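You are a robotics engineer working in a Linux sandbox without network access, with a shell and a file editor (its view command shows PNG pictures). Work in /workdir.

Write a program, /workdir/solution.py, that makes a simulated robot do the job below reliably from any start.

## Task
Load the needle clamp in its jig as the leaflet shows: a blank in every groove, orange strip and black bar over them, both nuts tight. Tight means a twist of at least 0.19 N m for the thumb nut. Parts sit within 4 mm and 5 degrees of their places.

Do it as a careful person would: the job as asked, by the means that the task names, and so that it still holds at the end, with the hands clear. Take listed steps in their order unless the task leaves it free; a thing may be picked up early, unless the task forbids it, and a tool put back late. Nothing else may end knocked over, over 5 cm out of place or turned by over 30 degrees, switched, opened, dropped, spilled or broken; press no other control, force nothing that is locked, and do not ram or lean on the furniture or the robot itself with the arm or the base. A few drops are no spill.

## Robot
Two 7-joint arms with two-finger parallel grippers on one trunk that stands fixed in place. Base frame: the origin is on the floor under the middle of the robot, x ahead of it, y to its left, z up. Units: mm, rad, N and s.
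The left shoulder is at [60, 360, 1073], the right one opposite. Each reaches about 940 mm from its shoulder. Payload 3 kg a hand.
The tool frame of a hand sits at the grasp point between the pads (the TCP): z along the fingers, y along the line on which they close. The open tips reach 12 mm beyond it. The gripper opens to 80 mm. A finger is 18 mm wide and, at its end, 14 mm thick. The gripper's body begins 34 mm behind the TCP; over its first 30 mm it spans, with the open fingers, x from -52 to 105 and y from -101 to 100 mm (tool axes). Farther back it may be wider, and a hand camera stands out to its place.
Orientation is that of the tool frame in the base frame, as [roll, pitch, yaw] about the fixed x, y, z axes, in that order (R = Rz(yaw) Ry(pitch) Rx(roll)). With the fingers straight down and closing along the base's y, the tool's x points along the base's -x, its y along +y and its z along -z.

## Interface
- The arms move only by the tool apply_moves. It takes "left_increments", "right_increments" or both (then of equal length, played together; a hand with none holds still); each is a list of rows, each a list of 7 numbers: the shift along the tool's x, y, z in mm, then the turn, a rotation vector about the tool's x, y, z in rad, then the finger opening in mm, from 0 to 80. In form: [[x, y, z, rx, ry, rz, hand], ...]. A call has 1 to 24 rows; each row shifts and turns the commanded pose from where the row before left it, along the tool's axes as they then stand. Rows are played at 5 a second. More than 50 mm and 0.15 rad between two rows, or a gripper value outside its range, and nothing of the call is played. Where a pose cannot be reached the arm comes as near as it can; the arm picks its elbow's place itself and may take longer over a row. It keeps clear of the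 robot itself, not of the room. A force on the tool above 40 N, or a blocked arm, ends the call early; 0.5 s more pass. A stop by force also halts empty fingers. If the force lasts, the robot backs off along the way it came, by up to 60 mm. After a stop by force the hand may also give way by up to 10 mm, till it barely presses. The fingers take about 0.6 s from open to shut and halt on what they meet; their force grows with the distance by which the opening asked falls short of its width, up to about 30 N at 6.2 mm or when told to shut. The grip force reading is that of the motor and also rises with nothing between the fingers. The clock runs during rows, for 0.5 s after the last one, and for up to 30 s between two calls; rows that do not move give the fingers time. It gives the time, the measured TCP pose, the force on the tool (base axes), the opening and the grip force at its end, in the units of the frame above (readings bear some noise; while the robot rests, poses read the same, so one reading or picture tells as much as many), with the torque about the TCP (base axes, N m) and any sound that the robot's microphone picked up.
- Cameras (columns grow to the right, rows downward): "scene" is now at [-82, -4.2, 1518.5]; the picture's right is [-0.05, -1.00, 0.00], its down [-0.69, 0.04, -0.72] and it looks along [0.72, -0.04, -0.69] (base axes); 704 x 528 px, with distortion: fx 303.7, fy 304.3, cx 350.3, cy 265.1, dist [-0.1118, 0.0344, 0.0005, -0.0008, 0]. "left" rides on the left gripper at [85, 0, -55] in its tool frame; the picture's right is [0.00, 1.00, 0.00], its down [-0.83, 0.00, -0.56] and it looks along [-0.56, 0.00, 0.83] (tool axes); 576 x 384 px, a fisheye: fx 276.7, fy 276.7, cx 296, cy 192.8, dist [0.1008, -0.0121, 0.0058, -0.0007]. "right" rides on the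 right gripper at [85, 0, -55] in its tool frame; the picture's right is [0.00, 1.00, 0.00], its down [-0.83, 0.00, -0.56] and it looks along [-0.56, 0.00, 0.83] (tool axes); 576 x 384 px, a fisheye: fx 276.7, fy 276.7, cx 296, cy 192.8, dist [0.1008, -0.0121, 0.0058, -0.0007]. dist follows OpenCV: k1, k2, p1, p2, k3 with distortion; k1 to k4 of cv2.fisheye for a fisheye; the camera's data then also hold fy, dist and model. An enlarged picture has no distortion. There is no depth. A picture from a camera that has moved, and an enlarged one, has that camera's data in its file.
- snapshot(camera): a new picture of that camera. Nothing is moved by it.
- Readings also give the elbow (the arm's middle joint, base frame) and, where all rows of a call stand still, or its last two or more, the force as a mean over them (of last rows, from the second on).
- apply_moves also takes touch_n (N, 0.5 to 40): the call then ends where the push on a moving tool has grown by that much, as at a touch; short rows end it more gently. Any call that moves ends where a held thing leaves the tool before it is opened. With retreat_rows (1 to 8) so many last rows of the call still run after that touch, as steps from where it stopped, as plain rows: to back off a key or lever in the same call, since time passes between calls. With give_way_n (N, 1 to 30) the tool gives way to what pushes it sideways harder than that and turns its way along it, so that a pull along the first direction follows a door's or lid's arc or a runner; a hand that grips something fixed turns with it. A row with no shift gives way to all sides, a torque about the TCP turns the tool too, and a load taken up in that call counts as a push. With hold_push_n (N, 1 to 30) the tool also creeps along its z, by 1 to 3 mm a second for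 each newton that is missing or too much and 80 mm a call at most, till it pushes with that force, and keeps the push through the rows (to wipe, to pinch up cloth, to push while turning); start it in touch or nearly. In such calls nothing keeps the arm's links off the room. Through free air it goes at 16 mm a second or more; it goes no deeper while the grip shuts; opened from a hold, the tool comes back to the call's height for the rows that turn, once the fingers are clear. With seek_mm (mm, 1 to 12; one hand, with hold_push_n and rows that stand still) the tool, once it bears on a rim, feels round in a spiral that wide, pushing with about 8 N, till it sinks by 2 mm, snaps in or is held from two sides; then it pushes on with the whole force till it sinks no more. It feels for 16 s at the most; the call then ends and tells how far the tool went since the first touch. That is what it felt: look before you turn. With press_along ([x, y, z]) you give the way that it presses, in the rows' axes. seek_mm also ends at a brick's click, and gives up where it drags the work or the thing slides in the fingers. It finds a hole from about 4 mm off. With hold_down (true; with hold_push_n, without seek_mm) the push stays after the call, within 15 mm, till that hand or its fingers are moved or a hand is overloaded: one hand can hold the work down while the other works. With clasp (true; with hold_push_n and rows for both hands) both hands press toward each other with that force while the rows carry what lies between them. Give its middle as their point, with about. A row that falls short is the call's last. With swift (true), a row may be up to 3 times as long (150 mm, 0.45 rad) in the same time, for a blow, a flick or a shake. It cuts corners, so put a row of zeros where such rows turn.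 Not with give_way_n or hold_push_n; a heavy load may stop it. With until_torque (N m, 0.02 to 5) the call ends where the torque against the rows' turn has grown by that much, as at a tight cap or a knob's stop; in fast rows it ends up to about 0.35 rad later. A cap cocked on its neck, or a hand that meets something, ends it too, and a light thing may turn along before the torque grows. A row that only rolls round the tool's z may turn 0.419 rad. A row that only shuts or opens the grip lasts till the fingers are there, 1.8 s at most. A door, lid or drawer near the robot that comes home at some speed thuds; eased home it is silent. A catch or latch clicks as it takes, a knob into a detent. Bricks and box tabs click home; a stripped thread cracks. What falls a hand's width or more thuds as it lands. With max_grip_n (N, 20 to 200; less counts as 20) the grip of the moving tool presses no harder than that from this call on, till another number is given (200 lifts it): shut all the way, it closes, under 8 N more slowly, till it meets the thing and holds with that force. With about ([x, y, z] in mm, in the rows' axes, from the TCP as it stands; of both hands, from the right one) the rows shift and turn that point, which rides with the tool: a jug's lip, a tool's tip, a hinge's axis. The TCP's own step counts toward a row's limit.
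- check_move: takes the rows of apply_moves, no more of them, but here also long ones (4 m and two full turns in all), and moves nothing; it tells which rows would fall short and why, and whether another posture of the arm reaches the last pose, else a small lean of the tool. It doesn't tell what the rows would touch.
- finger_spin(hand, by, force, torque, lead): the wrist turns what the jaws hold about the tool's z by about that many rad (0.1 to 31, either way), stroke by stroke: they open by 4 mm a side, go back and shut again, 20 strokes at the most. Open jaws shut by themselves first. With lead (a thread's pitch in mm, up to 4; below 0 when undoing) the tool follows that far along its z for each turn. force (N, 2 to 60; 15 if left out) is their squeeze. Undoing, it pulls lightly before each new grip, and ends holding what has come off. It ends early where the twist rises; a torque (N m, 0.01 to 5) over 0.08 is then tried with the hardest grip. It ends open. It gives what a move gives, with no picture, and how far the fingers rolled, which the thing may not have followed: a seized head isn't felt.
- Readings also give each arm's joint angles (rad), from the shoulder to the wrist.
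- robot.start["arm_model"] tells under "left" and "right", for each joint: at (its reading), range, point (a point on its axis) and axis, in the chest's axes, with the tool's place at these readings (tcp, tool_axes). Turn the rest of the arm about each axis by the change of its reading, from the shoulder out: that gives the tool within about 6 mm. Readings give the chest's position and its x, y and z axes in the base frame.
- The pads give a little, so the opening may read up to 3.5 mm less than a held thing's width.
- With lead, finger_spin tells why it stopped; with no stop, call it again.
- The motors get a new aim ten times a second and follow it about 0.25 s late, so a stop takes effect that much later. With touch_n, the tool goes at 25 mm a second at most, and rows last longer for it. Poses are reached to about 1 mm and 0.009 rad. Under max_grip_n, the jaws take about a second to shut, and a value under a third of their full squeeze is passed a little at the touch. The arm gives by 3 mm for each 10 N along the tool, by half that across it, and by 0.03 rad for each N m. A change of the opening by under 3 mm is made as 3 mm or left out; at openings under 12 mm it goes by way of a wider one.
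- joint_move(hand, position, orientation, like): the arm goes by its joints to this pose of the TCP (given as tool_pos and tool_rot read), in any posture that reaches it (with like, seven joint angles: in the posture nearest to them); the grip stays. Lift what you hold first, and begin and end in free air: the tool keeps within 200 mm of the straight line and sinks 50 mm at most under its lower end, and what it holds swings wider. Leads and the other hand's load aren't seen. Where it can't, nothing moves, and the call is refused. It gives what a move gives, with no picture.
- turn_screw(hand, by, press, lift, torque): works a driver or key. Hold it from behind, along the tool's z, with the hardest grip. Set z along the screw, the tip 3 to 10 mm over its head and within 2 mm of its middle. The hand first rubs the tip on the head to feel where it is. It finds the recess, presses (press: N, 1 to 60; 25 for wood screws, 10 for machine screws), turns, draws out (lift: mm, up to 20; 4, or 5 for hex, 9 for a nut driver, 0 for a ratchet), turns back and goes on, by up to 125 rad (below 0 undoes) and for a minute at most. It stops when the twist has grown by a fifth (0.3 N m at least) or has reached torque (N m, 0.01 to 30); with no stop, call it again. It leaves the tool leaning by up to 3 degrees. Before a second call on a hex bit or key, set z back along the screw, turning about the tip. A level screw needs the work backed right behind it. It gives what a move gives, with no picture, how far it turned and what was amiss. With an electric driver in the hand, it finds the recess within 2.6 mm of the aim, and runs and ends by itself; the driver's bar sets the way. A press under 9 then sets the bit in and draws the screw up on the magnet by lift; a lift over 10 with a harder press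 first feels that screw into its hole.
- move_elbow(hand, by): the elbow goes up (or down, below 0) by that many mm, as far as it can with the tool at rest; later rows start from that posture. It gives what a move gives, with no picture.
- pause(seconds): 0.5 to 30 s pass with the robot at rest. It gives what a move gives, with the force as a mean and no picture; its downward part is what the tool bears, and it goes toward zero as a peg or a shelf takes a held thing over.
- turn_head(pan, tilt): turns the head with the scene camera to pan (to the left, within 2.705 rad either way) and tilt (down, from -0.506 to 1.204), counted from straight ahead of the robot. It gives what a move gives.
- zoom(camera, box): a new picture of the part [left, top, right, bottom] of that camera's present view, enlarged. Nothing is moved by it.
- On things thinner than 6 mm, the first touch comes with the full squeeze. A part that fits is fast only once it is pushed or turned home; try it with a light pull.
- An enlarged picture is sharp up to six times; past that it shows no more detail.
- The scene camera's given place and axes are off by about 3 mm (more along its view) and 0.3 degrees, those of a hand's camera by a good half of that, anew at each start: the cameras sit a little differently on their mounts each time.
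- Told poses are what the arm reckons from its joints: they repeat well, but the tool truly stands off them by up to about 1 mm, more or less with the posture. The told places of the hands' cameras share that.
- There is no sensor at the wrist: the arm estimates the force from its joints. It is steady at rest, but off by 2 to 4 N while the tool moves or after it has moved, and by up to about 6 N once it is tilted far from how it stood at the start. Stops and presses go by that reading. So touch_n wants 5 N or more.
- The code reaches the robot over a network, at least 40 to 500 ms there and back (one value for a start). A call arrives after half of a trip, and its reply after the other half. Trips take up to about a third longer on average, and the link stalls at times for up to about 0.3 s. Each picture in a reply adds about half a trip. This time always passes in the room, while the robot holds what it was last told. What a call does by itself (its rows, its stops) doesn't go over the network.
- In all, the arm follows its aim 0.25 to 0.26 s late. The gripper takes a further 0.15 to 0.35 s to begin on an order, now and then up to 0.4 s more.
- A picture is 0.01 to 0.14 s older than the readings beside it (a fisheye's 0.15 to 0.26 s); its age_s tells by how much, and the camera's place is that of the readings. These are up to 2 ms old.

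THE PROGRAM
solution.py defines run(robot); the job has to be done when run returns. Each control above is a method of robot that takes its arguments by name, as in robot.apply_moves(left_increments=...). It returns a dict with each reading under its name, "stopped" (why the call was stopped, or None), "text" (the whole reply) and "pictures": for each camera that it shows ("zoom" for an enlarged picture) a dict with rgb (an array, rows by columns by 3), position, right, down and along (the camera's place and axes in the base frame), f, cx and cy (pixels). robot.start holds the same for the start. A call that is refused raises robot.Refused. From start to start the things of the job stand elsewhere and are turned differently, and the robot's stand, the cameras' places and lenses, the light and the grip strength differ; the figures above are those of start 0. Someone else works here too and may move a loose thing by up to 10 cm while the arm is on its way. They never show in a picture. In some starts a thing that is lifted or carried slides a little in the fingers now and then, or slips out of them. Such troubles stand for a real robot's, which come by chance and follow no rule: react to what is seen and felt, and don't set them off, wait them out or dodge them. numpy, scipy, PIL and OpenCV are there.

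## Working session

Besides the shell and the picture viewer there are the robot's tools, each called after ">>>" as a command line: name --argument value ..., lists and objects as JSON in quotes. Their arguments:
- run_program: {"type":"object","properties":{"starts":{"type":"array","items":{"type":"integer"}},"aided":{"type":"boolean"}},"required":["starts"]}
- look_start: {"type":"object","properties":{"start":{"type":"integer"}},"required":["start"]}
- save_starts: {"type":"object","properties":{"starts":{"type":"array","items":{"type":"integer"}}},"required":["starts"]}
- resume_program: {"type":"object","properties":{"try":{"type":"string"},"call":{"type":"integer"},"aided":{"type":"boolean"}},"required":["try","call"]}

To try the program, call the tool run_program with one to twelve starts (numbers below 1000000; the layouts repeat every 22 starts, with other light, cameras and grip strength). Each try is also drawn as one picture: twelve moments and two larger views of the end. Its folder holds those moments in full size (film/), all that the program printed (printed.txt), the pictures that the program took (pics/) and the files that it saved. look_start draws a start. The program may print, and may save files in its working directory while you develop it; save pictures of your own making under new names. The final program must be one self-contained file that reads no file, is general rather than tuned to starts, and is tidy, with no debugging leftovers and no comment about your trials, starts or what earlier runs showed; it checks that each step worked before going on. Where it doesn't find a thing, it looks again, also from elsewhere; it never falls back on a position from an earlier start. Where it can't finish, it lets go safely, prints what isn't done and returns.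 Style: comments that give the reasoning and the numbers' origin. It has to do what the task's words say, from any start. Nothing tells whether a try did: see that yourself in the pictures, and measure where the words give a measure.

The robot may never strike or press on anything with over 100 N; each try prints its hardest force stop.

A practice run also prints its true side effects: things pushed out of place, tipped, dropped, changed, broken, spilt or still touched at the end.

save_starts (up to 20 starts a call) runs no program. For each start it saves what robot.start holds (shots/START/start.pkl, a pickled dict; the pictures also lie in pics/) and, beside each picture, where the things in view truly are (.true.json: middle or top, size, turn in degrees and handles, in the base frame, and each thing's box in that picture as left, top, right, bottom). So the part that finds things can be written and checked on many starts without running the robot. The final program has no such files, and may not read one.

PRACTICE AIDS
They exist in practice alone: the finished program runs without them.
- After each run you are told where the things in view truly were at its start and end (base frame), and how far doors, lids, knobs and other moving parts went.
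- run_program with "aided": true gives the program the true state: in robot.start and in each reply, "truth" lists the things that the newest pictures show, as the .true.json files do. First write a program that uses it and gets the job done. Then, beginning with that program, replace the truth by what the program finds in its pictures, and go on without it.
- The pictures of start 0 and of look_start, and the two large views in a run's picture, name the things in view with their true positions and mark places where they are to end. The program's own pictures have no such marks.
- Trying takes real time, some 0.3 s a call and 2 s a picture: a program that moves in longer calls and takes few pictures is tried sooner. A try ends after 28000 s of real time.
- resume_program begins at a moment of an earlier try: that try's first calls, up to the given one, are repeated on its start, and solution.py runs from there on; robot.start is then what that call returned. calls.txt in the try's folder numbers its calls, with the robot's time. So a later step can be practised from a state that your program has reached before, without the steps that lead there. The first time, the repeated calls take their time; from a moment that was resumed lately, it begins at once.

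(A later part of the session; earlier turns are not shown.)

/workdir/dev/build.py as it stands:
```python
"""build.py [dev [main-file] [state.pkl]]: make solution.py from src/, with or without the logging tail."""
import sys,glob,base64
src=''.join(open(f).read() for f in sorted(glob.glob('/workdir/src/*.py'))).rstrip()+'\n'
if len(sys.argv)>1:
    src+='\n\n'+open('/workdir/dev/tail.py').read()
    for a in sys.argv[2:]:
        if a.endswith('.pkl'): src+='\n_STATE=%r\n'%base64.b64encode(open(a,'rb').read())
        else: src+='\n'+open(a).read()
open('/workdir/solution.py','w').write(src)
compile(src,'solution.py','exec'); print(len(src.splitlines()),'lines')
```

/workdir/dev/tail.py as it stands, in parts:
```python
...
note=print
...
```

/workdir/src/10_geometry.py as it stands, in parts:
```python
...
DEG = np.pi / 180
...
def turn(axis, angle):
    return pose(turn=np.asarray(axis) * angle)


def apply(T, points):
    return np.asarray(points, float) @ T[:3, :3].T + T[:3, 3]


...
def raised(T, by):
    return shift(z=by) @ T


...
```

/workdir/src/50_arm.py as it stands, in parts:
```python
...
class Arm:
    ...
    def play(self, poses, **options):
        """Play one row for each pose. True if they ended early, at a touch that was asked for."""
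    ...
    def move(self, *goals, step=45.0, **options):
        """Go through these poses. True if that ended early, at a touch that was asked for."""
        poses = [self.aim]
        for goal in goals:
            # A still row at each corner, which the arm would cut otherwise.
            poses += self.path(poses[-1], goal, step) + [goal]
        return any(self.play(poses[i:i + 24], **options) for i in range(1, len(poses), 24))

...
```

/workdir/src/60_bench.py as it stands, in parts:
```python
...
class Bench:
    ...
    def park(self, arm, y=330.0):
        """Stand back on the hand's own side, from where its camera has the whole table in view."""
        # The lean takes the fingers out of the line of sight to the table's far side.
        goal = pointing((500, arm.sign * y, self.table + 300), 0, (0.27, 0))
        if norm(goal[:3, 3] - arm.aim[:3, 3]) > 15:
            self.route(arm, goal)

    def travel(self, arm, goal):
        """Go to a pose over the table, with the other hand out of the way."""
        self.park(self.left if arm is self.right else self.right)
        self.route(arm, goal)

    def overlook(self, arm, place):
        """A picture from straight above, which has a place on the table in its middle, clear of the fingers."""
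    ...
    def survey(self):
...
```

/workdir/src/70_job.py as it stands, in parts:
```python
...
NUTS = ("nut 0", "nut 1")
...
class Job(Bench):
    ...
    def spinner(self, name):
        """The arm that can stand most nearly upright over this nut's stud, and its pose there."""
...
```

View /workdir/start0/pics/000_scene.png

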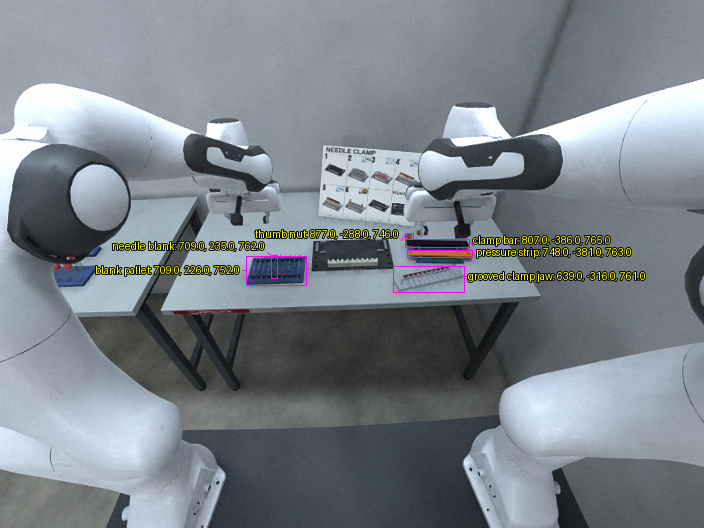

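```bash
cd /workdir; ls runs | tail -12; for s in 3 8 9 25; do echo == $s; cat runs/020_start$s/printed.txt | cut -c1-200 | head -30; done; ls pics | head -80
```

```text
017_start26
017_start7
017_start8
017_start9
018_start1
019_start1
020_start2
020_start22
020_start25
020_start3
020_start8
020_start9
== 3
#179 Mishap: the strip is not where it was.
#195 Mishap: the strip is not where it was.
#211 Mishap: the strip is not where it was.
#221 reach
#221 Mishap: the left hand didn't get where it was sent (it fell short).
#224 reach
#224 Mishap: the left hand didn't get where it was sent (it fell short).
#227 reach
#227 Mishap: the left hand didn't get where it was sent (it fell short).
#227 Stopped: the left hand didn't get where it was sent (it fell short).
== 8
#181 Mishap: the strip is not where it was.
#197 Mishap: the strip is not where it was.
#213 Mishap: the strip is not where it was.
#229 Mishap: the strip is not where it was.
#239 reach
#239 Mishap: the left hand didn't get where it was sent (it fell short).
#242 reach
#242 Mishap: the left hand didn't get where it was sent (it fell short).
#242 Stopped: the left hand didn't get where it was sent (it fell short).
== 9
#43 Mishap: the pallet is not where it was.
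#128 Mishap: the pallet is not where it was.
#203 right stopped in row 12 (right hand): the held thing left the tool; the commanded pose is now the measured one
#203 Mishap: the strip slipped out of the right hand.
#211 Mishap: the strip is not where it was.
#218 Mishap: the strip is not where it was.
#225 Mishap: the strip is not where it was.
#232 Mishap: the strip is not where it was.
#239 Mishap: the strip is not where it was.
#239 Stopped: the strip is not where it was.
== 25
#106 Mishap: the pallet is not where it was.
#186 Mishap: the strip is not where it was.
#202 Mishap: the strip is not where it was.
#218 Mishap: the strip is not where it was.
#228 reach
#228 Mishap: the left hand didn't get where it was sent (it fell short).
#231 reach
#231 Mishap: the left hand didn't get where it was sent (it fell short).
#234 reach
#234 Mishap: the left hand didn't get where it was sent (it fell short).
#234 Stopped: the left hand didn't get where it was sent (it fell short).
a.png
b.png
m.png
m2.png
m3.png
ov.png
```

```bash
cd /workdir; grep -n "" runs/020_start22/log.txt | sed -n '/checkpoint fetch_nut_nut0/,$p' | cut -c1-210 | tail -150
```

```text
418:== checkpoint screw_on_nut0 call 265 real 561 s
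419:== checkpoint fetch_nut_nut0 call 265 real 561 s
420:#266 t528 apply_ r rows24  -> [635.8 -60.  825.7] w37.5 g0 F[0.1 0.6 0.5]  q [ 0.9  0.7 -0.4  1.9  0.4  0.6 -0.3]
421:#267 t530 apply_ r rows8  -> [635.8 -48.1 801.2] w37.5 g0 F[-2.3  1.1  1. ]  q [ 0.9  0.8 -0.5  1.8  0.5  0.7  0.2]
422:   fit NUT [268] [636.39 -48.78 741.03] [-0.01 -0.04 -0.  ] q0.94 moved [-0.22  0.15 -0.  ]
423:#269 t531 apply_ r rows2  -> [635.5 -48.7 780.3] w37.5 g0 F[-0.5  0.9  0. ]  q [ 0.9  0.8 -0.5  1.8  0.5  0.7  0.2]
424:#270 t536 apply_ r rows18 {'touch_n': 7.0} -> [636.2 -48.4 756.4] w37.5 g0 F[-0.5  1.6  1.8]  q [ 0.9  0.9 -0.4  1.7  0.5  0.7  0.2]
425:#271 t537 apply_ r rows1  -> [636.2 -48.4 756.4] w24.9 g38 F[-0.7  1.6  1.8]  q [ 0.9  0.9 -0.4  1.7  0.5  0.7  0.2]
426:#272 t539 apply_ r rows5  -> [636.  -48.4 768.3] w24.9 g39 F[-0.2  0.7 -0.3]  q [ 0.9  0.8 -0.4  1.7  0.5  0.7  0.2]
427:#273 t541 apply_ r rows9  -> [ 806.1 -159.4  824.2] w24.9 g39 F[ 0.  -0.6  1.4]  q [ 0.5  1.1 -0.5  1.1  0.5  1.1  0.1]
428:   fit NUT [274] [ 807.97 -159.45  807.76] [0.2  0.05 0.  ] q0.89 moved [ 0.2  -0.23 -0.07]
429:   fit shape [274] [817.14 -50.59 749.73] [-0.    0.14 -0.26] q0.85 moved [-0.27 -0.02  0.2 ]
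430:   see_nut [ 0.38  0.54 26.8 ]
431:#275 t543 apply_ r rows2  -> [ 806.1 -159.1  824.2] w24.9 g39 F[-0.1 -0.4  1.4]  q [ 0.5  1.1 -0.5  1.1  0.5  1.1  0.1]
432:#276 t547 apply_ r rows18 {'touch_n': 7.0} -> [ 806.3 -159.8  803.2] w24.9 g38 F[0.9 0.7 2.3] stopped in row 18 (right hand): the force on the tool changed by as much as was asked; the commanded pose now li
433:#277 t599 finger r rows0 {'by': 12.566370614359172, 'lead': 1.0, 'torque': 0.3} -> [ 806.1 -160.2  801.4] w39.0 g0 F[-0.8 -0.2  2.2]  q [ 0.3  1.1 -0.1  1.1  0.1  1.   0.2]
434:    TEXT fingers rolled: 12.566 | strokes: 6 torque [0.02, -0.03, 0.09]
435:#278 t600 apply_ r rows2  -> [ 806.2 -159.6  822.7] w39.0 g0 F[-1.5  0.6  1.1]  q [ 0.3  1.  -0.1  1.1  0.1  1.   0.2]
436:   fit NUT [279] [ 806.17 -160.58  784.78] [-0.07  0.09 -0.22] q0.95 moved [ 0.15  0.16 -0.18]
437:   fit shape [279] [816.58 -50.66 748.76] [-0.06  0.4  -0.28] q0.86 moved [-0.06 -0.08 -0.97]
438:   see_nut [-0.93 -0.56  4.62]
439:#280 t605 apply_ r rows17 {'touch_n': 7.0} -> [ 806.4 -159.   799.8] w39.0 g0 F[-1.6  0.7  3.5]  q [ 0.3  1.1 -0.1  1.1  0.1  1.   0.2]
440:#281 t669 finger r rows0 {'by': 15.707963267948966, 'lead': 1.0, 'torque': 0.3} -> [ 805.2 -160.5  798. ] w38.7 g0 F[0.3 1.9 2.3]  q [0.3 1.1 0.  1.1 0.  1.  0.3]
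441:    TEXT fingers rolled: 15.708 | strokes: 7 torque [-0.07, 0.0, -0.09]
442:#282 t670 apply_ r rows2  -> [ 806.9 -159.5  822.1] w38.7 g0 F[-0.7  1.4  1.7]  q [ 0.3  1.  -0.   1.1  0.   1.   0.3]
443:   fit NUT [283] [ 806.67 -160.64  782.62] [-0.1   0.36 -0.24] q0.97 moved [-0.41  0.14  0.46]
444:   fit shape [283] [816.8  -50.49 749.21] [-0.06  0.33 -0.27] q0.85 moved [-0.28 -0.33  0.45]
445:   see_nut [-0.62 -0.78  2.04]
446:#284 t676 apply_ r rows18 {'touch_n': 7.0} -> [ 807.  -159.2  798. ] w38.7 g0 F[0.5 1.6 2.6]  q [ 0.3  1.1 -0.   1.1  0.   1.   0.3]
447:#285 t739 finger r rows0 {'by': 15.707963267948966, 'lead': 1.0, 'torque': 0.3} -> [ 805.7 -159.9  797.2] w38.7 g0 F[-0.2  1.1  2.2] the twist at the wrist rose to the torque asked for q [ 0.3  1.1  0.   1.
448:    TEXT fingers rolled: 12.392 | strokes: 7 | stopped: the twist at the wrist rose to the torque asked for torque [-0.05, -0.06, 0.03]
449:#286 t740 apply_ r rows2  -> [ 806.7 -159.2  822. ] w38.7 g0 F[-1.   2.1  1. ]  q [ 0.3  1.   0.   1.1 -0.   1.   0.3]
450:   fit NUT [287] [ 806.95 -160.3   780.85] [-0.05  0.33 -0.23] q0.94 moved [-0.31 -0.06  0.28]
451:   fit shape [287] [816.79 -50.34 749.22] [-0.06  0.32 -0.23] q0.88 moved [-0.    0.16  0.01]
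452:   see_nut [-0.38 -0.59  0.26]
453:#288 t746 apply_ r rows19 {'touch_n': 7.0} -> [ 806.3 -159.4  794.7] w38.7 g0 F[-0.9  0.8  3.8]  q [ 0.3  1.1  0.   1.1 -0.   1.   0.3]
454:#289 t748 apply_ r rows8  -> [ 806.4 -159.6  795. ] w38.7 g0 F[-1.3  1.1  1.7]  q [ 0.2  1.1  0.1  1.1 -0.1  1.  -0.2]
455:   twist 0.018
456:#295 t756 apply_ r rows1  -> [ 806.4 -159.7  795. ] w24.6 g39 F[-1.5  1.3  1.2]  q [ 0.2  1.1  0.1  1.1 -0.1  1.  -0.2]
457:#296 t757 apply_ r rows1  -> [ 806.3 -159.7  795. ] w24.6 g39 F[-2.8  0.1  1.8]  q [ 0.2  1.1  0.1  1.1 -0.1  1.  -0.1]
458:   twist 0.147
459:#299 t760 apply_ r rows1  -> [ 806.3 -159.7  794.9] w24.6 g39 F[-2.   1.4  1.6]  q [ 0.2  1.1  0.1  1.1 -0.1  1.  -0.1]
460:   twist 0.393
461:#302 t763 apply_ r rows1  -> [ 806.3 -159.7  794.9] w24.9 g39 F[-0.2  2.1  1.7]  q [ 0.2  1.1  0.1  1.1 -0.1  1.   0. ]
462:   twist 0.297
463:#305 t766 apply_ r rows1  -> [ 806.2 -159.8  794.9] w25.2 g40 F[-0.8  2.1  0.2]  q [ 0.2  1.1  0.   1.1 -0.   1.   0.1]
464:   twist 0.287
465:#308 t770 apply_ r rows1  -> [ 806.2 -159.8  794.9] w25.2 g39 F[-0.6  1.  -0.5]  q [ 0.2  1.1  0.   1.1 -0.   1.   0.1]
466:   twist 0.110
467:#311 t773 apply_ r rows1  -> [ 806.1 -159.8  794.8] w24.9 g39 F[ 0.6  0.2 -0.3]  q [ 0.3  1.1  0.   1.1 -0.   1.   0.2]
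468:   twist -0.030
469:#314 t776 apply_ r rows1  -> [ 806.1 -159.8  794.8] w24.6 g39 F[-0.5  1.6 -0.3]  q [ 0.3  1.1  0.   1.1 -0.   1.   0.3]
470:   twist -0.133
471:#317 t780 apply_ r rows1  -> [ 806.1 -159.8  794.8] w24.6 g39 F[-0.7  1.3  0.7]  q [ 0.3  1.1 -0.   1.1  0.   1.   0.3]
472:   twist 0.110
473:#320 t783 apply_ r rows1  -> [ 806.4 -159.9  794.8] w24.6 g39 F[-1.5  2.7  1.4]  q [ 0.3  1.1 -0.   1.1  0.   1.   0.4]
474:   twist 0.400
475:#323 t786 apply_ r rows1  -> [ 806.2 -159.9  794.7] w24.9 g39 F[-1.5  2.9  0.4]  q [ 0.3  1.1 -0.   1.1  0.   1.   0.5]
476:   twist 0.200
477:#326 t790 apply_ r rows1  -> [ 806.2 -159.9  794.7] w24.9 g39 F[-2.5  2.9  2.6]  q [ 0.3  1.1 -0.   1.1  0.   1.   0.6]
478:   twist 0.193
479:#329 t793 apply_ r rows1  -> [ 806.5 -160.   794.6] w25.2 g39 F[-1.4  2.2  1. ]  q [ 0.3  1.1 -0.1  1.1  0.1  1.   0.6]
480:   twist 0.187
481:#332 t796 apply_ r rows1  -> [ 806.7 -160.1  794.6] w24.9 g39 F[-2.2 -1.3  1.5]  q [ 0.3  1.1 -0.1  1.1  0.1  1.   0.7]
482:   twist 0.087
483:#335 t799 apply_ r rows1  -> [ 806.7 -159.9  794.6] w24.6 g39 F[0.8 1.  1.6]  q [ 0.3  1.1 -0.1  1.   0.1  1.   0.8]
484:   twist 0.010
485:#338 t803 apply_ r rows1  -> [ 806.8 -159.9  794.6] w37.8 g0 F[0.  3.  0.8]  q [ 0.3  1.1 -0.1  1.   0.1  1.   0.8]
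486:!! nut 0: twist 0.33
487:#339 t804 apply_ r rows2  -> [ 807.2 -159.5  835.4] w37.8 g0 F[0.2 3.1 0.8]  q [ 0.3  1.  -0.1  1.1  0.1  1.   0.8]
488:== checkpoint screw_on_nut1 call 339 real 1052 s
489:== checkpoint fetch_nut_nut1 call 339 real 1052 s
490:#340 t808 apply_ r rows11  -> [ 499.  -326.2 1038.6] w37.8 g0 F[0.3 2.4 0. ]  q [ 0.2 -0.4 -0.1  2.7 -0.1  0.6  0.2]
491:#341 t811 apply_ l rows15  -> [ 635.1 -114.6  800.9] w38.1 g0 F[0.  0.1 0.2]  q [ 1.   1.  -0.4  1.3  0.4  0.9  0.5]
492:   fit NUT [342] [ 636.16 -114.12  739.22] [ 0.01 -0.12 -0.  ] q0.95 moved [-0.39 -0.2   0.  ]
493:#343 t813 apply_ l rows2  -> [ 635.5 -114.   780. ] w38.1 g0 F[0.8 1.7 0.9]  q [ 0.9  1.1 -0.4  1.3  0.4  0.9  0.5]
494:#344 t817 apply_ l rows18 {'touch_n': 7.0} -> [ 635.6 -114.1  756.3] w38.1 g0 F[-1.3  0.8  0.4]  q [ 0.9  1.1 -0.4  1.2  0.4  0.9  0.5]
495:#345 t818 apply_ l rows1  -> [ 635.6 -114.1  756.2] w24.6 g38 F[-1.8  0.8  0.1]  q [ 0.9  1.1 -0.4  1.2  0.4  0.9  0.5]
496:#346 t820 apply_ l rows5  -> [ 635.9 -114.   767.7] w24.6 g39 F[-0.4 -0.2 -0.8]  q [ 0.9  1.1 -0.4  1.2  0.4  0.9  0.5]
497:#347 t823 apply_ l rows10  -> [808.5  59.9 825.5] w24.6 g39 F[ 0.2  1.  -1.6]  q [ 0.5  1.3 -0.4  0.7  0.4  1.2  0.3]
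498:   fit NUT [348] [812.15  59.44 806.93] [-1.54 -3.69 -0.02] q0.94 moved [ 1.29 -0.23 -0.75]
499:   fit shape [348] [816.12 -50.23 747.75] [ 0.07  0.19 -0.12] q0.85 moved [-0.18  0.11  0.03]
500:   see_nut [ 4.94 -0.83 27.84]
501:#349 t825 apply_ l rows2  -> [805.   60.9 825.4] w24.6 g39 F[ 0.4  1.8 -0.9]  q [ 0.5  1.2 -0.4  0.8  0.4  1.1  0.3]
502:   fit NUT [350] [808.07  59.8  807.2 ] [-1.49 -3.5  -0.02] q0.95 moved [ 1.88 -0.15 -1.36]
503:   fit shape [350] [815.81 -50.95 747.87] [ 0.05  0.23 -0.1 ] q0.84 moved [-0.3   0.28  0.13]
504:   see_nut [ 1.17  0.24 27.99]
505:#351 t827 apply_ l rows2  -> [804.1  60.9 825.3] w24.6 g39 F[-0.2  1.5 -0.8]  q [ 0.5  1.2 -0.4  0.8  0.4  1.1  0.3]
506:   fit NUT [352] [807.59  59.77 806.73] [-1.41 -3.85 -0.02] q0.92 moved [ 0.04 -0.18  0.26]
507:   fit shape [352] [815.93 -51.04 747.87] [ 0.04  0.26 -0.11] q0.86 moved [ 0.12 -0.09 -0.01]
508:   see_nut [ 0.54  0.28 27.54]
509:#353 t830 apply_ l rows2  -> [804.1  60.9 825.2] w24.6 g39 F[-0.1  1.5 -0.8]  q [ 0.5  1.2 -0.4  0.8  0.4  1.1  0.3]
510:#354 t834 apply_ l rows19 {'touch_n': 7.0} -> [804.8  60.7 803.1] w24.6 g39 F[1.3 1.5 1. ] stopped in row 19 (left hand): the force on the tool changed by as much as was asked; the commanded pose now lies o
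511:#355 t877 finger l rows0 {'by': 12.566370614359172, 'lead': 1.0, 'torque': 0.3} -> [806.9  60.7 801.5] w38.7 g0 F[0.3 2.2 1. ]  q [ 0.3  1.3  0.3  0.7 -0.3  1.1 -2.7]
512:    TEXT fingers rolled: 12.566 | strokes: 5 torque [-0.16, 0.21, 0.15]
513:#356 t882 apply_ l rows24  -> [808.3  60.9 822.8] w38.7 g0 F[-1.3  0.2  0.3]  q [ 0.4  1.2 -0.1  0.7  0.1  1.1  0.4]
514:   fit NUT [357] [806.87  59.66 783.75] [ 0.04  0.19 -0.07] q0.94 moved [-0.44 -0.22  0.57]
515:   fit shape [357] [815.61 -51.05 748.19] [ 0.1   0.19 -0.23] q0.84 moved [-0.33 -0.01  0.33]
516:   see_nut [0.05 0.18 4.14]
517:#358 t887 apply_ l rows16 {'touch_n': 7.0} -> [807.8  60.2 800.3] w38.7 g0 F[-1.3  0.5  0.3]  q [ 0.4  1.3 -0.1  0.7  0.1  1.1  0.4]
518:#359 t943 finger l rows0 {'by': 15.707963267948966, 'lead': 1.0, 'torque': 0.3} -> [807.   60.4 798.1] w38.7 g0 F[-0.2  1.4 -0.5]  q [ 0.2  1.3  0.3  0.7 -0.4  1.1 -2.7]
519:    TEXT fingers rolled: 15.708 | strokes: 6 torque [-0.19, 0.03, 0.28]
520:#360 t948 apply_ l rows24  -> [808.7  61.1 821.2] w38.7 g0 F[-0.7  1.2  0.6]  q [ 0.4  1.2 -0.1  0.8  0.1  1.1  0.4]
521:   fit NUT [361] [806.28  59.21 780.58] [ 0.12  0.16 -0.19] q0.94 moved [ 0.22  0.1  -0.04]
522:   fit shape [361] [815.68 -51.21 747.18] [ 0.11  0.32 -0.04] q0.84 moved [ 0.58  0.33 -1.01]
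523:   see_nut [-0.33 -0.07  1.93]
524:#362 t954 apply_ l rows18 {'touch_n': 7.0} -> [808.   61.5 797.3] w38.7 g0 F[-1.4  1.2  0.3]  q [ 0.4  1.3 -0.1  0.7  0.1  1.1  0.4]
525:#363 t1018 finger l rows0 {'by': 15.2669939618645, 'lead': 1.0, 'torque': 0.3} -> [807.1  59.9 799.9] w38.4 g0 F[-1.2  1.   0.8] the twist at the wrist rose to the torque asked for q [ 0.3  1.3  0.2  0.8 -0
526:    TEXT fingers rolled: 14.573 | strokes: 7 | stopped: the twist at the wrist rose to the torque asked for torque [-0.22, 0.09, 0.02]
527:#364 t1022 apply_ l rows16  -> [809.4  61.2 820.4] w38.4 g0 F[-1.   0.2 -0.3]  q [ 0.4  1.2 -0.1  0.7  0.1  1.1  0.4]
528:   fit NUT [365] [806.72  58.94 779.85] [ 0.12  0.34 -0.  ] q0.92 moved [ 0.88 -0.35 -0.79]
529:   fit shape [365] [815.73 -51.25 748.01] [ 0.14  0.26 -0.22] q0.83 moved [ 0.05 -0.03 -0.68]
530:   see_nut [-0.23 -0.33  0.34]
531:#366 t1027 apply_ l rows18 {'touch_n': 7.0} -> [808.6  61.4 795.3] w38.4 g0 F[-1.1  1.5  0.5]  q [ 0.4  1.3 -0.1  0.7  0.1  1.1  0.4]
532:#367 t1030 apply_ l rows8  -> [808.2  60.9 794.8] w38.4 g0 F[-0.3  1.9  0.6]  q [ 0.4  1.3 -0.1  0.7  0.1  1.1  0.8]
533:   twist 0.132
534:#373 t1037 apply_ l rows1  -> [808.1  60.9 794.9] w24.6 g39 F[-2.   2.3  1.3]  q [ 0.4  1.3 -0.1  0.7  0.1  1.1  0.9]
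535:#374 t1038 apply_ l rows1  -> [808.2  60.9 794.9] w24.6 g39 F[0.1 1.1 0.6]  q [ 0.4  1.3 -0.1  0.7  0.1  1.1  0.8]
536:   twist 0.487
537:#377 t1041 apply_ l rows1  -> [807.7  60.7 795. ] w24.9 g39 F[1.  0.4 0.3]  q [ 0.4  1.3 -0.1  0.7  0.1  1.1  0.7]
538:   twist 0.440
539:#380 t1044 apply_ l rows1  -> [808.1  60.7 795. ] w24.9 g40 F[-1.3 -0.1 -0.8]  q [ 0.4  1.3 -0.1  0.7  0.1  1.1  0.6]
540:   twist 0.383
541:#383 t1048 apply_ l rows1  -> [808.2  60.7 795. ] w25.2 g39 F[ 0.9 -0.7 -1.3]  q [ 0.4  1.3 -0.1  0.7  0.1  1.1  0.6]
542:   twist 0.407
543:#386 t1051 apply_ l rows1  -> [807.9  60.7 795. ] w25.2 g39 F[ 0.2 -0.7 -0.7]  q [ 0.4  1.3 -0.1  0.7  0.1  1.1  0.5]
544:   twist 0.157
545:#389 t1054 apply_ l rows1  -> [808.2  60.8 794.9] w24.9 g39 F[-0.9 -0.1  1. ]  q [ 0.4  1.3 -0.1  0.7  0.1  1.1  0.4]
546:   twist 0.123
547:#392 t1058 apply_ l rows1  -> [807.8  60.8 794.9] w24.6 g39 F[-1.   0.6  0.3]  q [ 0.4  1.3 -0.   0.7  0.   1.1  0.4]
548:   twist 0.230
549:#395 t1061 apply_ l rows1  -> [808.1  60.7 794.9] w24.6 g38 F[-2.5  1.   0.8]  q [ 0.4  1.3 -0.   0.7  0.   1.1  0.3]
550:   twist 0.200
551:#398 t1064 apply_ l rows1  -> [808.3  60.6 794.9] w24.6 g39 F[-0.9  0.4  0.3]  q [ 0.4  1.3 -0.   0.7  0.   1.1  0.2]
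552:   twist 0.237
553:#401 t1068 apply_ l rows1  -> [808.1  60.5 794.9] w24.9 g39 F[-0.5  1.2  1.3]  q [ 0.4  1.3 -0.   0.7  0.   1.1  0.1]
554:   twist 0.213
555:#404 t1071 apply_ l rows1  -> [808.   60.5 794.9] w25.2 g39 F[-0.4  1.6  0.7]  q [ 0.4  1.3 -0.   0.7  0.   1.1  0.1]
556:   twist 0.247
557:#407 t1074 apply_ l rows1  -> [808.   60.4 794.9] w25.2 g39 F[-0.2  0.7 -0.2]  q [ 0.4  1.3  0.   0.7 -0.   1.1 -0. ]
558:   twist 0.290
559:#410 t1078 apply_ l rows1  -> [807.9  60.4 794.9] w24.9 g39 F[-1.4 -0.2  0.7]  q [ 0.4  1.3  0.   0.7 -0.   1.1 -0.1]
560:   twist 0.190
561:#413 t1081 apply_ l rows1  -> [807.6  60.5 794.9] w24.6 g39 F[-1.2 -1.6  0.8]  q [ 0.4  1.3  0.   0.7 -0.   1.1 -0.2]
562:   twist 0.203
563:#416 t1085 apply_ l rows1  -> [807.7  60.6 794.8] w37.5 g0 F[-1.1  0.7  1.1]  q [ 0.4  1.3  0.   0.7 -0.   1.1 -0.2]
564:!! nut 1: twist 0.33
565:#417 t1086 apply_ l rows2  -> [808.1  61.  835.8] w37.5 g0 F[-1.5  0.1 -0.4]  q [ 0.4  1.2  0.   0.8 -0.   1.1 -0.2]
566:#418 t1090 apply_ l rows12  -> [ 501.6  332.2 1038.7] w37.5 g0 F[0.2 2.2 0.1]  q [ 0.2 -0.4 -0.2  2.7 -0.1  0.6  0.2]
567:real 1617 s, cpu 57 s
```

```bash
cd /workdir; grep -n "" runs/020_start9/log.txt | sed -n '/#203/,/#218/p' | cut -c1-200 | head -70; for d in runs/01[5-9]* runs/020*; do echo -n "$d "; grep -o " g[0-9]* " $d/log.txt 2>/dev/null | tr -d ' g' | sort -n | tail -1; done
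```

```text
346:#203 t412 apply_ r rows12  -> [808.2 -35.4 815.3] w0.0 g26 F[ 1.3 -0.2 -2.6] stopped in row 12 (right hand): the held thing left the tool; the commanded pose is now the measured one q [ 0.4  1.2 -
347:!! right stopped in row 12 (right hand): the held thing left the tool; the commanded pose is now the measured one
348:!! Mishap: the strip slipped out of the right hand.
349:#204 t413 apply_ r rows2  -> [808.4 -35.7 856.1] w0.0 g26 F[0.8 0.9 1. ]  q [ 0.4  1.1 -0.1  0.9  0.7  1.   1.6]
350:== checkpoint cover_blanks call 204 real 461 s
351:#205 t419 apply_ r rows24  -> [700.7 -42.7 855.7] w79.6 g0 F[-0.7 -0.6 -1.2]  q [ 0.4  0.7  0.1  1.8  0.1  0.3 -0.4]
352:#206 t424 apply_ r rows23  -> [720.2 -50.1 856.4] w79.6 g0 F[-0.3 -1.8 -1.1]  q [ 0.4  0.7 -0.1  1.8 -1.   0.2 -1.8]
353:   fit STRIP [208] [813.77 -71.16 762.24] [-0.01 -0.    0.3 ] q0.48 moved [-0.28 -0.99  0.  ]
354:   fit STRIP [208] [808.   -77.82 792.98] [ -0.6  -11.27  -0.28] q0.27 moved [-0.53 -5.    6.27]
355:   fit STRIP [208] [807.58 -90.71 793.23] [-0.85 -0.75 -0.41] q0.36 moved [-2.03 -7.34  6.07]
356:   fit STRIP [208] [813.68 -91.55 762.24] [-0.   -0.01  0.33] q0.28 moved [ 0.24 -3.4   0.  ]
357:   fit STRIP [208] [810.39 -90.73 787.45] [ -0.77 -12.8   -0.29] q0.42 moved [  0.34 -11.27  -0.89]
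358:   fit STRIP [208] [807.54 -97.62 793.36] [-1.09 -0.96 -0.48] q0.28 moved [-1.93 -6.02  5.81]
359:   fit STRIP [208] [814.06 -53.56 762.23] [-0.   -0.   -0.75] q0.18 moved [-0.57 -1.41 -0.  ]
360:   fit STRIP [208] [809.37 -49.35 789.15] [ 1.94 -6.13  0.52] q0.52 moved [-0.87  3.36  5.17]
361:   fit STRIP [208] [809.42 -46.62 786.25] [-4.02 -1.58 -1.04] q0.63 moved [-0.61 -0.98  2.88]
362:   fit STRIP [208] [ 813.88 -108.25  762.24] [ 0.01 -0.01  0.35] q0.42 moved [-0.07  0.43  0.  ]
363:   fit STRIP [208] [807.83 -96.5  793.55] [ -1.01 -12.01  -0.37] q0.28 moved [-0.39 -7.35  5.38]
364:   fit STRIP [208] [ 807.47 -106.58  793.5 ] [-1.35 -0.94 -0.55] q0.24 moved [-1.65 -7.32  5.11]
365:   fit STRIP [208] [816.28 -25.5  762.24] [ 0.05 -0.04 -2.07] q0.34 moved [ 0.67 -0.04  0.  ]
366:   fit STRIP [208] [809.77 -47.85 788.04] [ 2.01 -7.11  0.53] q0.40 moved [-0.44 -0.19  6.3 ]
367:   fit STRIP [208] [809.42 -46.64 786.29] [-3.99 -1.6  -1.03] q0.63 moved [-0.72 -1.33  2.86]
368:   find_in ('strip', 207, True, '[809.42 -46.62 786.25] [-4.02 -1.58 -1.04]')
369:#209 t434 apply_ r rows24  -> [700.5 -40.4 865.4] w39.6 g0 F[-0.6 -2.  -0.2]  q [ 0.4  0.6  0.   1.8  0.2  0.3 -0.2]
370:#210 t439 apply_ r rows22  -> [809.5 -31.  874.9] w39.6 g0 F[ 0.5 -0.6 -1.1]  q [ 0.4  1.1 -0.2  0.9  0.6  1.   1.6]
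371:   fit STRIP [211] [807.27 -45.83 792.43] [-1.03 -1.7  -0.22] q0.83 moved [-0.02 -2.68  3.78]
372:!! Mishap: the strip is not where it was.
373:== checkpoint cover_blanks call 211 real 486 s
374:#212 t445 apply_ r rows24  -> [700.7 -38.3 865.9] w79.6 g0 F[ 1.1 -0.9 -0.2]  q [ 0.4  0.6  0.   1.8  0.   0.3 -0.4]
375:#213 t450 apply_ r rows22  -> [722.1 -47.2 856.2] w79.6 g0 F[-0.6 -0.7  1.4]  q [ 0.5  0.7 -0.1  1.7 -1.   0.2 -1.8]
376:   fit STRIP [215] [813.3  -71.83 762.24] [-0.01 -0.01  0.29] q0.48 moved [-0.76 -1.67  0.  ]
377:   fit STRIP [215] [808.99 -81.61 790.39] [-3.46 -9.81 -1.16] q0.44 moved [-0.03 -3.79  3.13]
378:   fit STRIP [215] [808.94 -83.44 789.89] [-2.7  -3.54 -1.06] q0.41 moved [-0.88 -4.85  3.9 ]
379:   fit STRIP [215] [813.32 -87.24 762.24] [-0.01 -0.01  0.32] q0.25 moved [-0.14 -0.33  0.  ]
380:   fit STRIP [215] [810.5  -89.35 786.9 ] [ -1.24 -11.75  -0.45] q0.42 moved [  0.06 -10.22  -1.27]
381:   fit STRIP [215] [808.71 -90.59 790.4 ] [-2.44 -3.   -1.03] q0.36 moved [-0.72 -4.43  3.65]
382:   fit STRIP [215] [813.88 -61.31 762.24] [-0.   -0.   -0.85] q0.26 moved [-0.47 -0.41 -0.  ]
383:   fit STRIP [215] [809.67 -47.66 787.92] [ 1.31 -3.59  0.32] q0.57 moved [-0.75  4.59  3.79]
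384:   fit STRIP [215] [809.92 -47.97 787.39] [-2.44 -4.13 -0.96] q0.68 moved [-0.57 -2.21  3.8 ]
385:   fit STRIP [215] [ 813.42 -108.02  762.24] [ 0.   -0.01  0.33] q0.44 moved [-0.57 -0.58 -0.  ]
386:   fit STRIP [215] [809.03 -94.01 790.46] [ -3.45 -11.36  -1.12] q0.32 moved [-0.17 -4.85  2.48]
387:   fit STRIP [215] [808.68 -94.33 790.53] [-2.91 -3.4  -1.17] q0.25 moved [-0.91 -4.32  3.78]
388:   fit STRIP [215] [815.96 -26.35 762.24] [ 0.06 -0.04 -2.01] q0.37 moved [0.38 0.36 0.  ]
389:   fit STRIP [215] [809.13 -45.94 787.98] [ 1.35 -1.29  0.09] q0.31 moved [0.02 1.32 4.42]
390:   fit STRIP [215] [816.42 -44.62 784.91] [ 2.27 54.91  3.95] q0.12 moved [-0.02 -3.67  1.95]
391:   find_in ('strip', 214, True, '[809.92 -47.97 787.39] [-2.44 -4.13 -0.96]')
392:#216 t461 apply_ r rows24  -> [700.6 -39.  866.4] w39.6 g0 F[-0.5 -2.6 -1. ]  q [ 0.4  0.6  0.   1.8  0.2  0.3 -0.2]
393:#217 t466 apply_ r rows22  -> [809.8 -32.3 876.8] w39.6 g0 F[ 0.9 -1.4  0. ]  q [ 0.4  1.  -0.2  1.   0.6  0.9  1.6]
394:   fit STRIP [218] [807.53 -47.08 791.84] [-0.34 -4.29 -0.12] q0.93 moved [ 0.91 -1.35  2.15]
395:!! Mishap: the strip is not where it was.
396:== checkpoint cover_blanks call 218 real 512 s
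397:#219 t472 apply_ r rows24  -> [699.9 -40.7 867.2] w79.6 g0 F[ 1.1 -0.5 -0.5]  q [ 0.4  0.6  0.1  1.8  0.   0.3 -0.4]
398:#220 t478 apply_ r rows22  -> [721.8 -48.  856.6] w79.6 g0 F[ 0.6 -1.6 -1.9]  q [ 0.5  0.7 -0.1  1.8 -1.   0.2 -1.8]
399:   fit STRIP [222] [814.1  -25.48 762.24] [ 0.01 -0.01 -0.79] q0.41 moved [-0.63  1.12  0.  ]
400:   fit STRIP [222] [808.66 -34.65 791.01] [ 1.58 -5.07  0.39] q0.18 moved [-1.01  2.94  6.56]
401:   fit STRIP [222] [808.14 -32.86 792.04] [-0.36 -0.39 -0.29] q0.26 moved [-1.73  5.56  6.99]
402:   fit STRIP [222] [815.72 -36.08 762.24] [ 0.03 -0.02 -2.12] q0.26 moved [0.09 1.08 0.  ]
403:   fit STRIP [222] [818.51 -51.15 785.95] [ 1.01 49.57  3.45] q0.24 moved [-0.86 -0.73  0.91]
404:   fit STRIP [222] [817.99 -59.51 773.8 ] [  3.55 -11.62   3.21] q0.28 moved [-0.48 -3.13  1.99]
405:   fit STRIP [222] [813.17 -17.25 762.24] [ 0.01 -0.01 -0.49] q0.24 moved [-0.62  0.08 -0.  ]
406:   fit STRIP [222] [808.23   2.49 792.09] [-0.33  0.01 -0.27] q0.15 moved [-0.53 11.57  3.48]
407:   fit STRIP [222] [808.18  11.48 792.27] [ 0.01  0.42 -0.15] q0.14 moved [-1.26  4.15  3.05]
408:   fit STRIP [222] [813.14 -71.74 762.24] [-0.01 -0.01  0.31] q0.50 moved [-0.01 -0.4   0.  ]
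409:   fit STRIP [222] [807.8  -47.65 793.07] [ 0.    0.04 -0.21] q0.72 moved [ 0.29  1.4  -0.  ]
410:   fit STRIP [222] [815.74 -42.31 785.15] [ 1.   48.13  0.84] q0.22 moved [-2.4   0.46  1.87]
411:   fit STRIP [222] [814.29   9.78 762.24] [-0.   -0.01 -0.95] q0.13 moved [-0.44  0.37 -0.  ]
412:   fit STRIP [222] [808.21  17.06 792.26] [-0.09  0.15 -0.2 ] q0.15 moved [-0.88  9.25  2.12]
413:   fit STRIP [222] [808.23  16.99 792.21] [-0.05  0.22 -0.19] q0.15 moved [-0.76  3.69  2.76]
414:   find_in ('strip', 221, True, '[807.8  -47.65 793.07] [ 0.    0.   -0.21]')
415:#223 t488 apply_ r rows24  -> [700.7 -40.3 869.5] w39.6 g0 F[ 0.5 -1.6 -0.7]  q [ 0.4  0.6  0.1  1.8  0.2  0.3 -0.3]
runs/015_start0 runs/016_start1 runs/016_start2 runs/016_start3 runs/016_start4 runs/016_start5 runs/016_start6 runs/017_start10 42
runs/017_start11 40
runs/017_start22 40
runs/017_start23 41
runs/017_start24 34
runs/017_start25 28
runs/017_start26 24
runs/017_start7 32
runs/017_start8 26
runs/017_start9 34
runs/018_start1 0
runs/019_start1 33
runs/020_start2 45
runs/020_start22 40
runs/020_start25 27
runs/020_start3 28
runs/020_start8 27
runs/020_start9 34
```

```bash
cd /workdir; grep -n "apply_ l" runs/020_start3/log.txt | tail -22 | cut -c1-170; cat dev/m_tq.py | head -30
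```

```text
258:#173 t334 apply_ l rows5  -> [ 691.2 -140.6  854.3] w79.8 g0 F[0.5 3.8 0.9]  q [ 0.8  0.9 -0.2  1.4 -0.6  0.5 -1.9]
271:#175 t341 apply_ l rows24  -> [ 507.7  311.2 1031.9] w79.8 g0 F[-0.3  2.9  2.2]  q [ 0.7 -0.4 -0.6  2.6 -0.5  0.6  0.3]
272:#176 t342 apply_ l rows2  -> [ 500.2  329.9 1039.4] w79.8 g0 F[-0.2  0.6 -0.7]  q [ 0.7 -0.5 -0.6  2.6 -0.5  0.7  0.4]
284:#186 t375 apply_ l rows24  -> [684.9  51.1 861.8] w79.8 g0 F[-1.   2.1  0.1]  q [ 0.8  0.6 -0.4  1.9 -0.5  0.1 -1.9]
285:#187 t377 apply_ l rows2  -> [692.7  40.2 854.6] w79.8 g0 F[-0.6  2.9  0.2]  q [ 0.8  0.7 -0.4  1.9 -0.6  0.1 -2. ]
297:#189 t380 apply_ l rows6  -> [ 692.3 -139.3  854.3] w79.8 g0 F[0.4 2.7 0.8]  q [ 0.9  0.9 -0.3  1.4 -0.5  0.4 -2. ]
310:#191 t387 apply_ l rows24  -> [ 505.9  310.2 1032.3] w79.8 g0 F[0.  1.6 0.7]  q [ 0.9 -0.5 -0.8  2.6 -0.6  0.7  0.4]
311:#192 t388 apply_ l rows2  -> [ 499.1  329.8 1039.7] w79.8 g0 F[0.4 1.5 0.7]  q [ 0.8 -0.6 -0.8  2.6 -0.6  0.7  0.5]
323:#202 t420 apply_ l rows24  -> [684.5  51.5 861.2] w79.8 g0 F[0.3 3.9 1.1]  q [ 0.9  0.7 -0.5  2.  -0.4  0.1 -2.1]
324:#203 t421 apply_ l rows2  -> [691.9  39.8 854.9] w79.8 g0 F[0.3 3.3 1.5]  q [ 0.9  0.7 -0.5  1.9 -0.4  0.1 -2.2]
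336:#205 t424 apply_ l rows5  -> [ 691.8 -140.3  854.3] w79.8 g0 F[-0.4  3.3  1. ]  q [ 1.   1.  -0.4  1.4 -0.3  0.4 -2.1]
349:#207 t431 apply_ l rows24  -> [ 507.5  311.2 1032.1] w79.8 g0 F[1.  2.  1.2]  q [ 1.  -0.6 -0.9  2.6 -0.8  0.8  0.5]
350:#208 t432 apply_ l rows2  -> [ 499.5  329.7 1039.5] w79.8 g0 F[-0.8  1.9  1.8]  q [ 1.  -0.6 -0.9  2.6 -0.7  0.8  0.6]
362:#218 t465 apply_ l rows24  -> [684.6  51.8 861.9] w79.8 g0 F[-0.6  4.   1.8]  q [ 2.7 -1.  -2.1  1.8 -1.8  0.8 -1.5]
363:#219 t466 apply_ l rows2  -> [691.8  40.3 853.9] w79.8 g0 F[-1.   4.4  1.2]  q [ 2.7 -1.  -2.1  1.8 -1.8  0.9 -1.6]
375:#221 t468 apply_ l rows5  -> [691.7 -67.8 854.3] w79.8 g0 F[1.3 3.2 0.7]  q [ 2.9 -1.7 -1.6  1.6 -2.3  1.4 -1.8]
380:#222 t470 apply_ l rows4  -> [692.8  39.4 854.9] w79.8 g0 F[-0.4  2.4  1.3]  q [ 2.6 -1.5 -1.8  1.8 -2.1  1.2 -1.7]
392:#224 t472 apply_ l rows5  -> [692.9 -66.3 855.4] w79.8 g0 F[0.5 0.9 1.5]  q [ 2.9 -1.7 -1.6  1.6 -2.3  1.4 -1.8]
397:#225 t474 apply_ l rows4  -> [692.5  39.9 854.7] w79.8 g0 F[-0.4  2.2  0.8]  q [ 2.6 -1.5 -1.8  1.8 -2.1  1.2 -1.7]
409:#227 t477 apply_ l rows6  -> [691.9 -67.7 854.3] w79.8 g0 F[0.  3.5 1.2]  q [ 2.9 -1.7 -1.6  1.6 -2.3  1.4 -1.8]
414:#228 t482 apply_ l rows24  -> [ 507.5  315.1 1030.4] w79.8 g0 F[-0.2  1.9  0.8]  q [ 1.6 -1.4 -1.2  2.5 -1.4  1.5  0.9]
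415:#229 t483 apply_ l rows2  -> [ 499.7  330.5 1038.1] w79.8 g0 F[0.3 1.7 1.4]  q [ 1.5 -1.4 -1.2  2.5 -1.4  1.5  1. ]
def _main(robot):
    def yaw():
        r=robot.snapshot(camera='left'); t=r['truth']; t=t['things'] if isinstance(t,dict) else t
        return [(x['yaw'],x['centre'][2]) for x in t if 'nut' in x['name'] and x['centre'][1]>0]
    def rep(tag,r,y=True):
        note(tag,'hand %.1f'%(r['left_tool_rot'][2]/DEG),'z',r['left_tool_pos'][2],'tq',r['left_ft_torque'][2],'w',r['left_grip_width'],'g',r['left_gripper_force'],'stop' if r['stopped'] else '',yaw() if y else '')
    r=robot.pause(seconds=0.5); z=r['left_tool_pos'][2]
    r=robot.apply_moves(left_increments=[[0,0,z-797.5,0,0,0,39],[0,0,0,0,0,0,39]]); rep('down',r)
    r=robot.apply_moves(left_increments=[[0,0,0,0,0,0,0]]); rep('shut',r,False)
    for i in range(8):
        r=robot.apply_moves(left_increments=[[0,0,0,0,0,-0.05,0]]*(1 if i<3 else 3)); rep('undo',r,i in(2,3,5,7))
    for i in range(22):
        r=robot.apply_moves(left_increments=[[0,0,0,0,0,0.04,0]]*2); rep('tight',r,i%2==1)
    r=robot.apply_moves(left_increments=[[0,0,0,0,0,0,39]]); rep('open',r)
```

```bash
cd /workdir; grep -l "left the tool" runs/*/log.txt; for f in $(grep -l "left the tool" runs/*/log.txt); do echo $f; grep -B4 "apply_.*left the tool" $f | grep apply_ | cut -c1-150; done; nproc; cat shots/0/pics/000_scene.true.json | head -40
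```

```text
runs/017_start22/log.txt
runs/017_start8/log.txt
runs/017_start9/log.txt
runs/020_start9/log.txt
runs/017_start22/log.txt
#24 t42 apply_ r rows3  -> [ 638.2 -315.4  779.6] w63.0 g0 F[-1.6  1.   0.4]  q [-0.   0.6  0.   2.   0.7  0.8  0.8]
#25 t45 apply_ r rows9 {'touch_n': 7.0} -> [ 637.9 -314.9  755.9] w63.0 g0 F[0.1 1.8 2. ]  q [-0.   0.7  0.   1.9  0.7  0.7  0.8]
#26 t46 apply_ r rows1  -> [ 637.7 -314.9  755.8] w51.9 g39 F[-1.6  1.6  2.5]  q [-0.   0.7  0.   1.9  0.7  0.7  0.8]
#27 t48 apply_ r rows5  -> [ 637.6 -314.9  767.3] w51.9 g39 F[-0.1  1.4 -4.6]  q [-0.   0.7  0.   2.   0.7  0.8  0.8]
#28 t49 apply_ r rows14  -> [ 640.3 -310.3  818.2] w0.0 g30 F[-2.3 -1.  -0.9] stopped in row 4 (right hand): the held thing left the tool; the command
runs/017_start8/log.txt
#24 t42 apply_ r rows3  -> [ 635.  -287.9  780.1] w63.0 g0 F[ 2.5 -0.3  0.1]  q [-0.   0.6  0.1  2.   0.6  0.7  0.8]
#25 t45 apply_ r rows9 {'touch_n': 7.0} -> [ 635.3 -287.9  756. ] w63.0 g0 F[ 0.4 -0.4  1.1]  q [-0.   0.7  0.1  1.9  0.6  0.7  0.8]
#26 t46 apply_ r rows1  -> [ 635.1 -288.   755.9] w52.0 g26 F[ 1.3 -0.5  1.2]  q [-0.   0.7  0.1  1.9  0.6  0.7  0.8]
#27 t48 apply_ r rows5  -> [ 635.  -288.1  767.6] w52.0 g26 F[-0.5  0.1 -5.6]  q [-0.   0.7  0.1  2.   0.6  0.7  0.8]
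#28 t50 apply_ r rows13  -> [ 676.4 -233.8  818.5] w0.0 g11 F[0.9 0.1 1.1] stopped in row 5 (right hand): the held thing left the tool; the commanded 
runs/017_start9/log.txt
#179 t306 apply_ r rows3  -> [ 803.6 -357.2  797.5] w39.1 g0 F[-1.2 -1.2 -1.5]  q [ 0.   1.  -0.1  1.2  0.6  1.   1.2]
#180 t309 apply_ r rows9 {'touch_n': 7.0} -> [ 803.6 -357.1  772.8] w39.1 g0 F[ 0.8 -1.6 -0.6]  q [ 0.   1.  -0.1  1.2  0.6  1.   1.2]
#181 t310 apply_ r rows1  -> [ 803.7 -357.1  773. ] w27.5 g33 F[ 0.8 -1.6 -0.3]  q [ 0.   1.  -0.1  1.2  0.6  1.   1.2]
#182 t312 apply_ r rows5  -> [ 802.9 -358.   785.9] w27.5 g33 F[-0.4 -0.6 -4. ]  q [ 0.   1.  -0.1  1.2  0.6  1.   1.2]
#183 t314 apply_ r rows12  -> [ 805.1 -210.2  815.4] w0.0 g25 F[ 0.6 -1.7 -2.4] stopped in row 6 (right hand): the held thing left the tool; the comma
runs/020_start9/log.txt
#199 t402 apply_ r rows3  -> [ 743.5 -343.   799. ] w38.9 g0 F[0.2 0.2 0.5]  q [ 0.1  0.8 -0.2  1.6  0.8  0.9  1. ]
#200 t406 apply_ r rows17 {'touch_n': 7.0} -> [ 743.6 -343.4  775.3] w38.9 g0 F[ 0.9  0.  -0.2]  q [ 0.1  0.9 -0.2  1.6  0.8  0.9  1. ]
#201 t407 apply_ r rows1  -> [ 743.6 -343.4  775.3] w26.8 g33 F[ 1.  -0.2 -0.5]  q [ 0.1  0.9 -0.2  1.6  0.8  0.9  1. ]
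#202 t409 apply_ r rows5  -> [ 743.5 -343.5  787. ] w26.8 g33 F[ 1.  -0.8 -2.3]  q [ 0.1  0.9 -0.2  1.6  0.8  0.9  1. ]
#203 t412 apply_ r rows12  -> [808.2 -35.4 815.3] w0.0 g26 F[ 1.3 -0.2 -2.6] stopped in row 12 (right hand): the held thing left the tool; the command
2
{"time_s": 0.0, "things": [{"name": "grooved clamp jaw", "centre": [639.0, -316.0, 761.0], "size": [250.0, 52.0, 42.0], "yaw": -78.0, "tilt": 0, "foot_top_z": [740.0, 782.0], "box": [393, 266, 464, 292]}, {"name": "needle blank", "centre": [709.0, 307.0, 762.0], "size": [3.0, 120.0, 3.0], "yaw": -90.0, "tilt": 0, "foot_top_z": [760.0, 763.0]}, {"name": "needle blank", "centre": [710.0, 289.0, 762.0], "size": [3.0, 120.0, 3.0], "yaw": -90.0, "tilt": 0, "foot_top_z": [760.0, 763.0]}, {"name": "needle blank", "centre": [711.0, 271.0, 762.0], "size": [3.0, 120.0, 3.0], "yaw": -90.0, "tilt": 0, "foot_top_z": [760.0, 763.0]}, {"name": "needle blank", "centre": [708.0, 253.0, 762.0], "size": [3.0, 120.0, 3.0], "yaw": -90.0, "tilt": 0, "foot_top_z": [760.0, 763.0]}, {"name": "needle blank", "centre": [709.0, 235.0, 762.0], "size": [3.0, 120.0, 3.0], "yaw": -90.0, "tilt": 0, "foot_top_z": [760.0, 763.0], "box": [271, 255, 277, 278]}, {"name": "needle blank", "centre": [710.0, 217.0, 762.0], "size": [3.0, 120.0, 3.0], "yaw": -90.0, "tilt": 0, "foot_top_z": [760.0, 763.0]}, {"name": "needle blank", "centre": [708.0, 199.0, 762.0], "size": [3.0, 120.0, 3.0], "yaw": -90.0, "tilt": 0, "foot_top_z": [760.0, 763.0]}, {"name": "needle blank", "centre": [709.0, 181.0, 762.0], "size": [3.0, 120.0, 3.0], "yaw": -90.0, "tilt": 0, "foot_top_z": [760.0, 763.0]}, {"name": "needle blank", "centre": [710.0, 163.0, 762.0], "size": [3.0, 120.0, 3.0], "yaw": -90.0, "tilt": 0, "foot_top_z": [760.0, 763.0]}, {"name": "needle blank",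 "centre": [708.0, 145.0, 762.0], "size": [3.0, 120.0, 3.0], "yaw": -90.0, "tilt": 0, "foot_top_z": [760.0, 763.0]}, {"name": "pressure strip", "centre": [748.0, -381.0, 763.0], "size": [244.0, 28.0, 6.0], "yaw": -95.0, "tilt": 0, "foot_top_z": [760.0, 766.0], "box": [407, 250, 472, 257]}, {"name": "clamp bar", "centre": [807.0, -386.0, 765.0], "size": [244.0, 28.0, 10.0], "yaw": -95.0, "tilt": 0, "foot_top_z": [760.0, 770.0], "box": [405, 239, 469, 247]}, {"name": "thumb nut", "centre": [877.0, -288.0, 746.0], "size": [26.0, 26.0, 13.0], "yaw": -110.0, "tilt": 0, "foot_top_z": [740.0, 753.0], "box": [405, 233, 413, 239]}, {"name": "thumb nut", "centre": [899.0, -339.0, 746.0], "size": [26.0, 26.0, 13.0], "yaw": -83.0, "tilt": 0, "foot_top_z": [740.0, 753.0]}, {"name": "blank pallet", "centre": [709.0, 226.0, 752.0], "size": [200.0, 132.0, 24.0], "yaw": -90.0, "tilt": 0, "foot_top_z": [740.0, 764.0], "box": [246, 256, 306, 285]}]}
```

```bash
cd /workdir; cat > dev/m_exp.py <<'E'
def _main(robot):
    job=Job(robot); job.survey()
    for name in NUTS:
        arm,T=job.spinner(name); job.travel(arm,raised(T,40))
        for rep in range(3):
            arm.move(raised(T,40) @ turn(Z,-0.6), raised(T,40) @ turn(Z,-0.5))
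            out=[]
            for i in range(14):
                arm.play([arm.aim @ turn(Z,4.3*DEG)])
                rs=[arm.reply]+[robot.pause(seconds=0.5) for _ in range(3)]
                out.append([r[arm.side+'_ft_torque'][2] for r in rs])
            out=np.array(out); note(arm.side,'mean',out.mean(1),'sd',out[:,1:].std(1,ddof=1).mean().round(3),'first',(out[:,0]-out[:,1:].mean(1)).std().round(3))
        r=robot.pause(seconds=3); note([robot.pause(seconds=3)[arm.side+'_ft_torque'][2] for _ in range(6)])
    arm=job.left
    for i in range(4):
        job.overlook(arm,apply(job.jig,(-37,90,0))); job.overlook(arm,apply(job.jig,(-37,-90,0))); job.park(arm)
        note(arm.reply['left_joint angles'],arm.reply['left_elbow'])
    r=robot.move_elbow(hand='left',by=300.0); note(r['left_joint angles'],r['left_elbow'],r['left_tool_pos'],r['t'],r['stopped'],[l for l in r['text'].split('\n') if not l.startswith(('left_','right_','chest','head'))])
    r=robot.move_elbow(hand='left',by=300.0); note(r['left_joint angles'],r['left_elbow'],r['left_tool_pos'],r['t'],r['stopped'])
E
python dev/build.py dev dev/m_exp.py
```

```text
1709 lines
```

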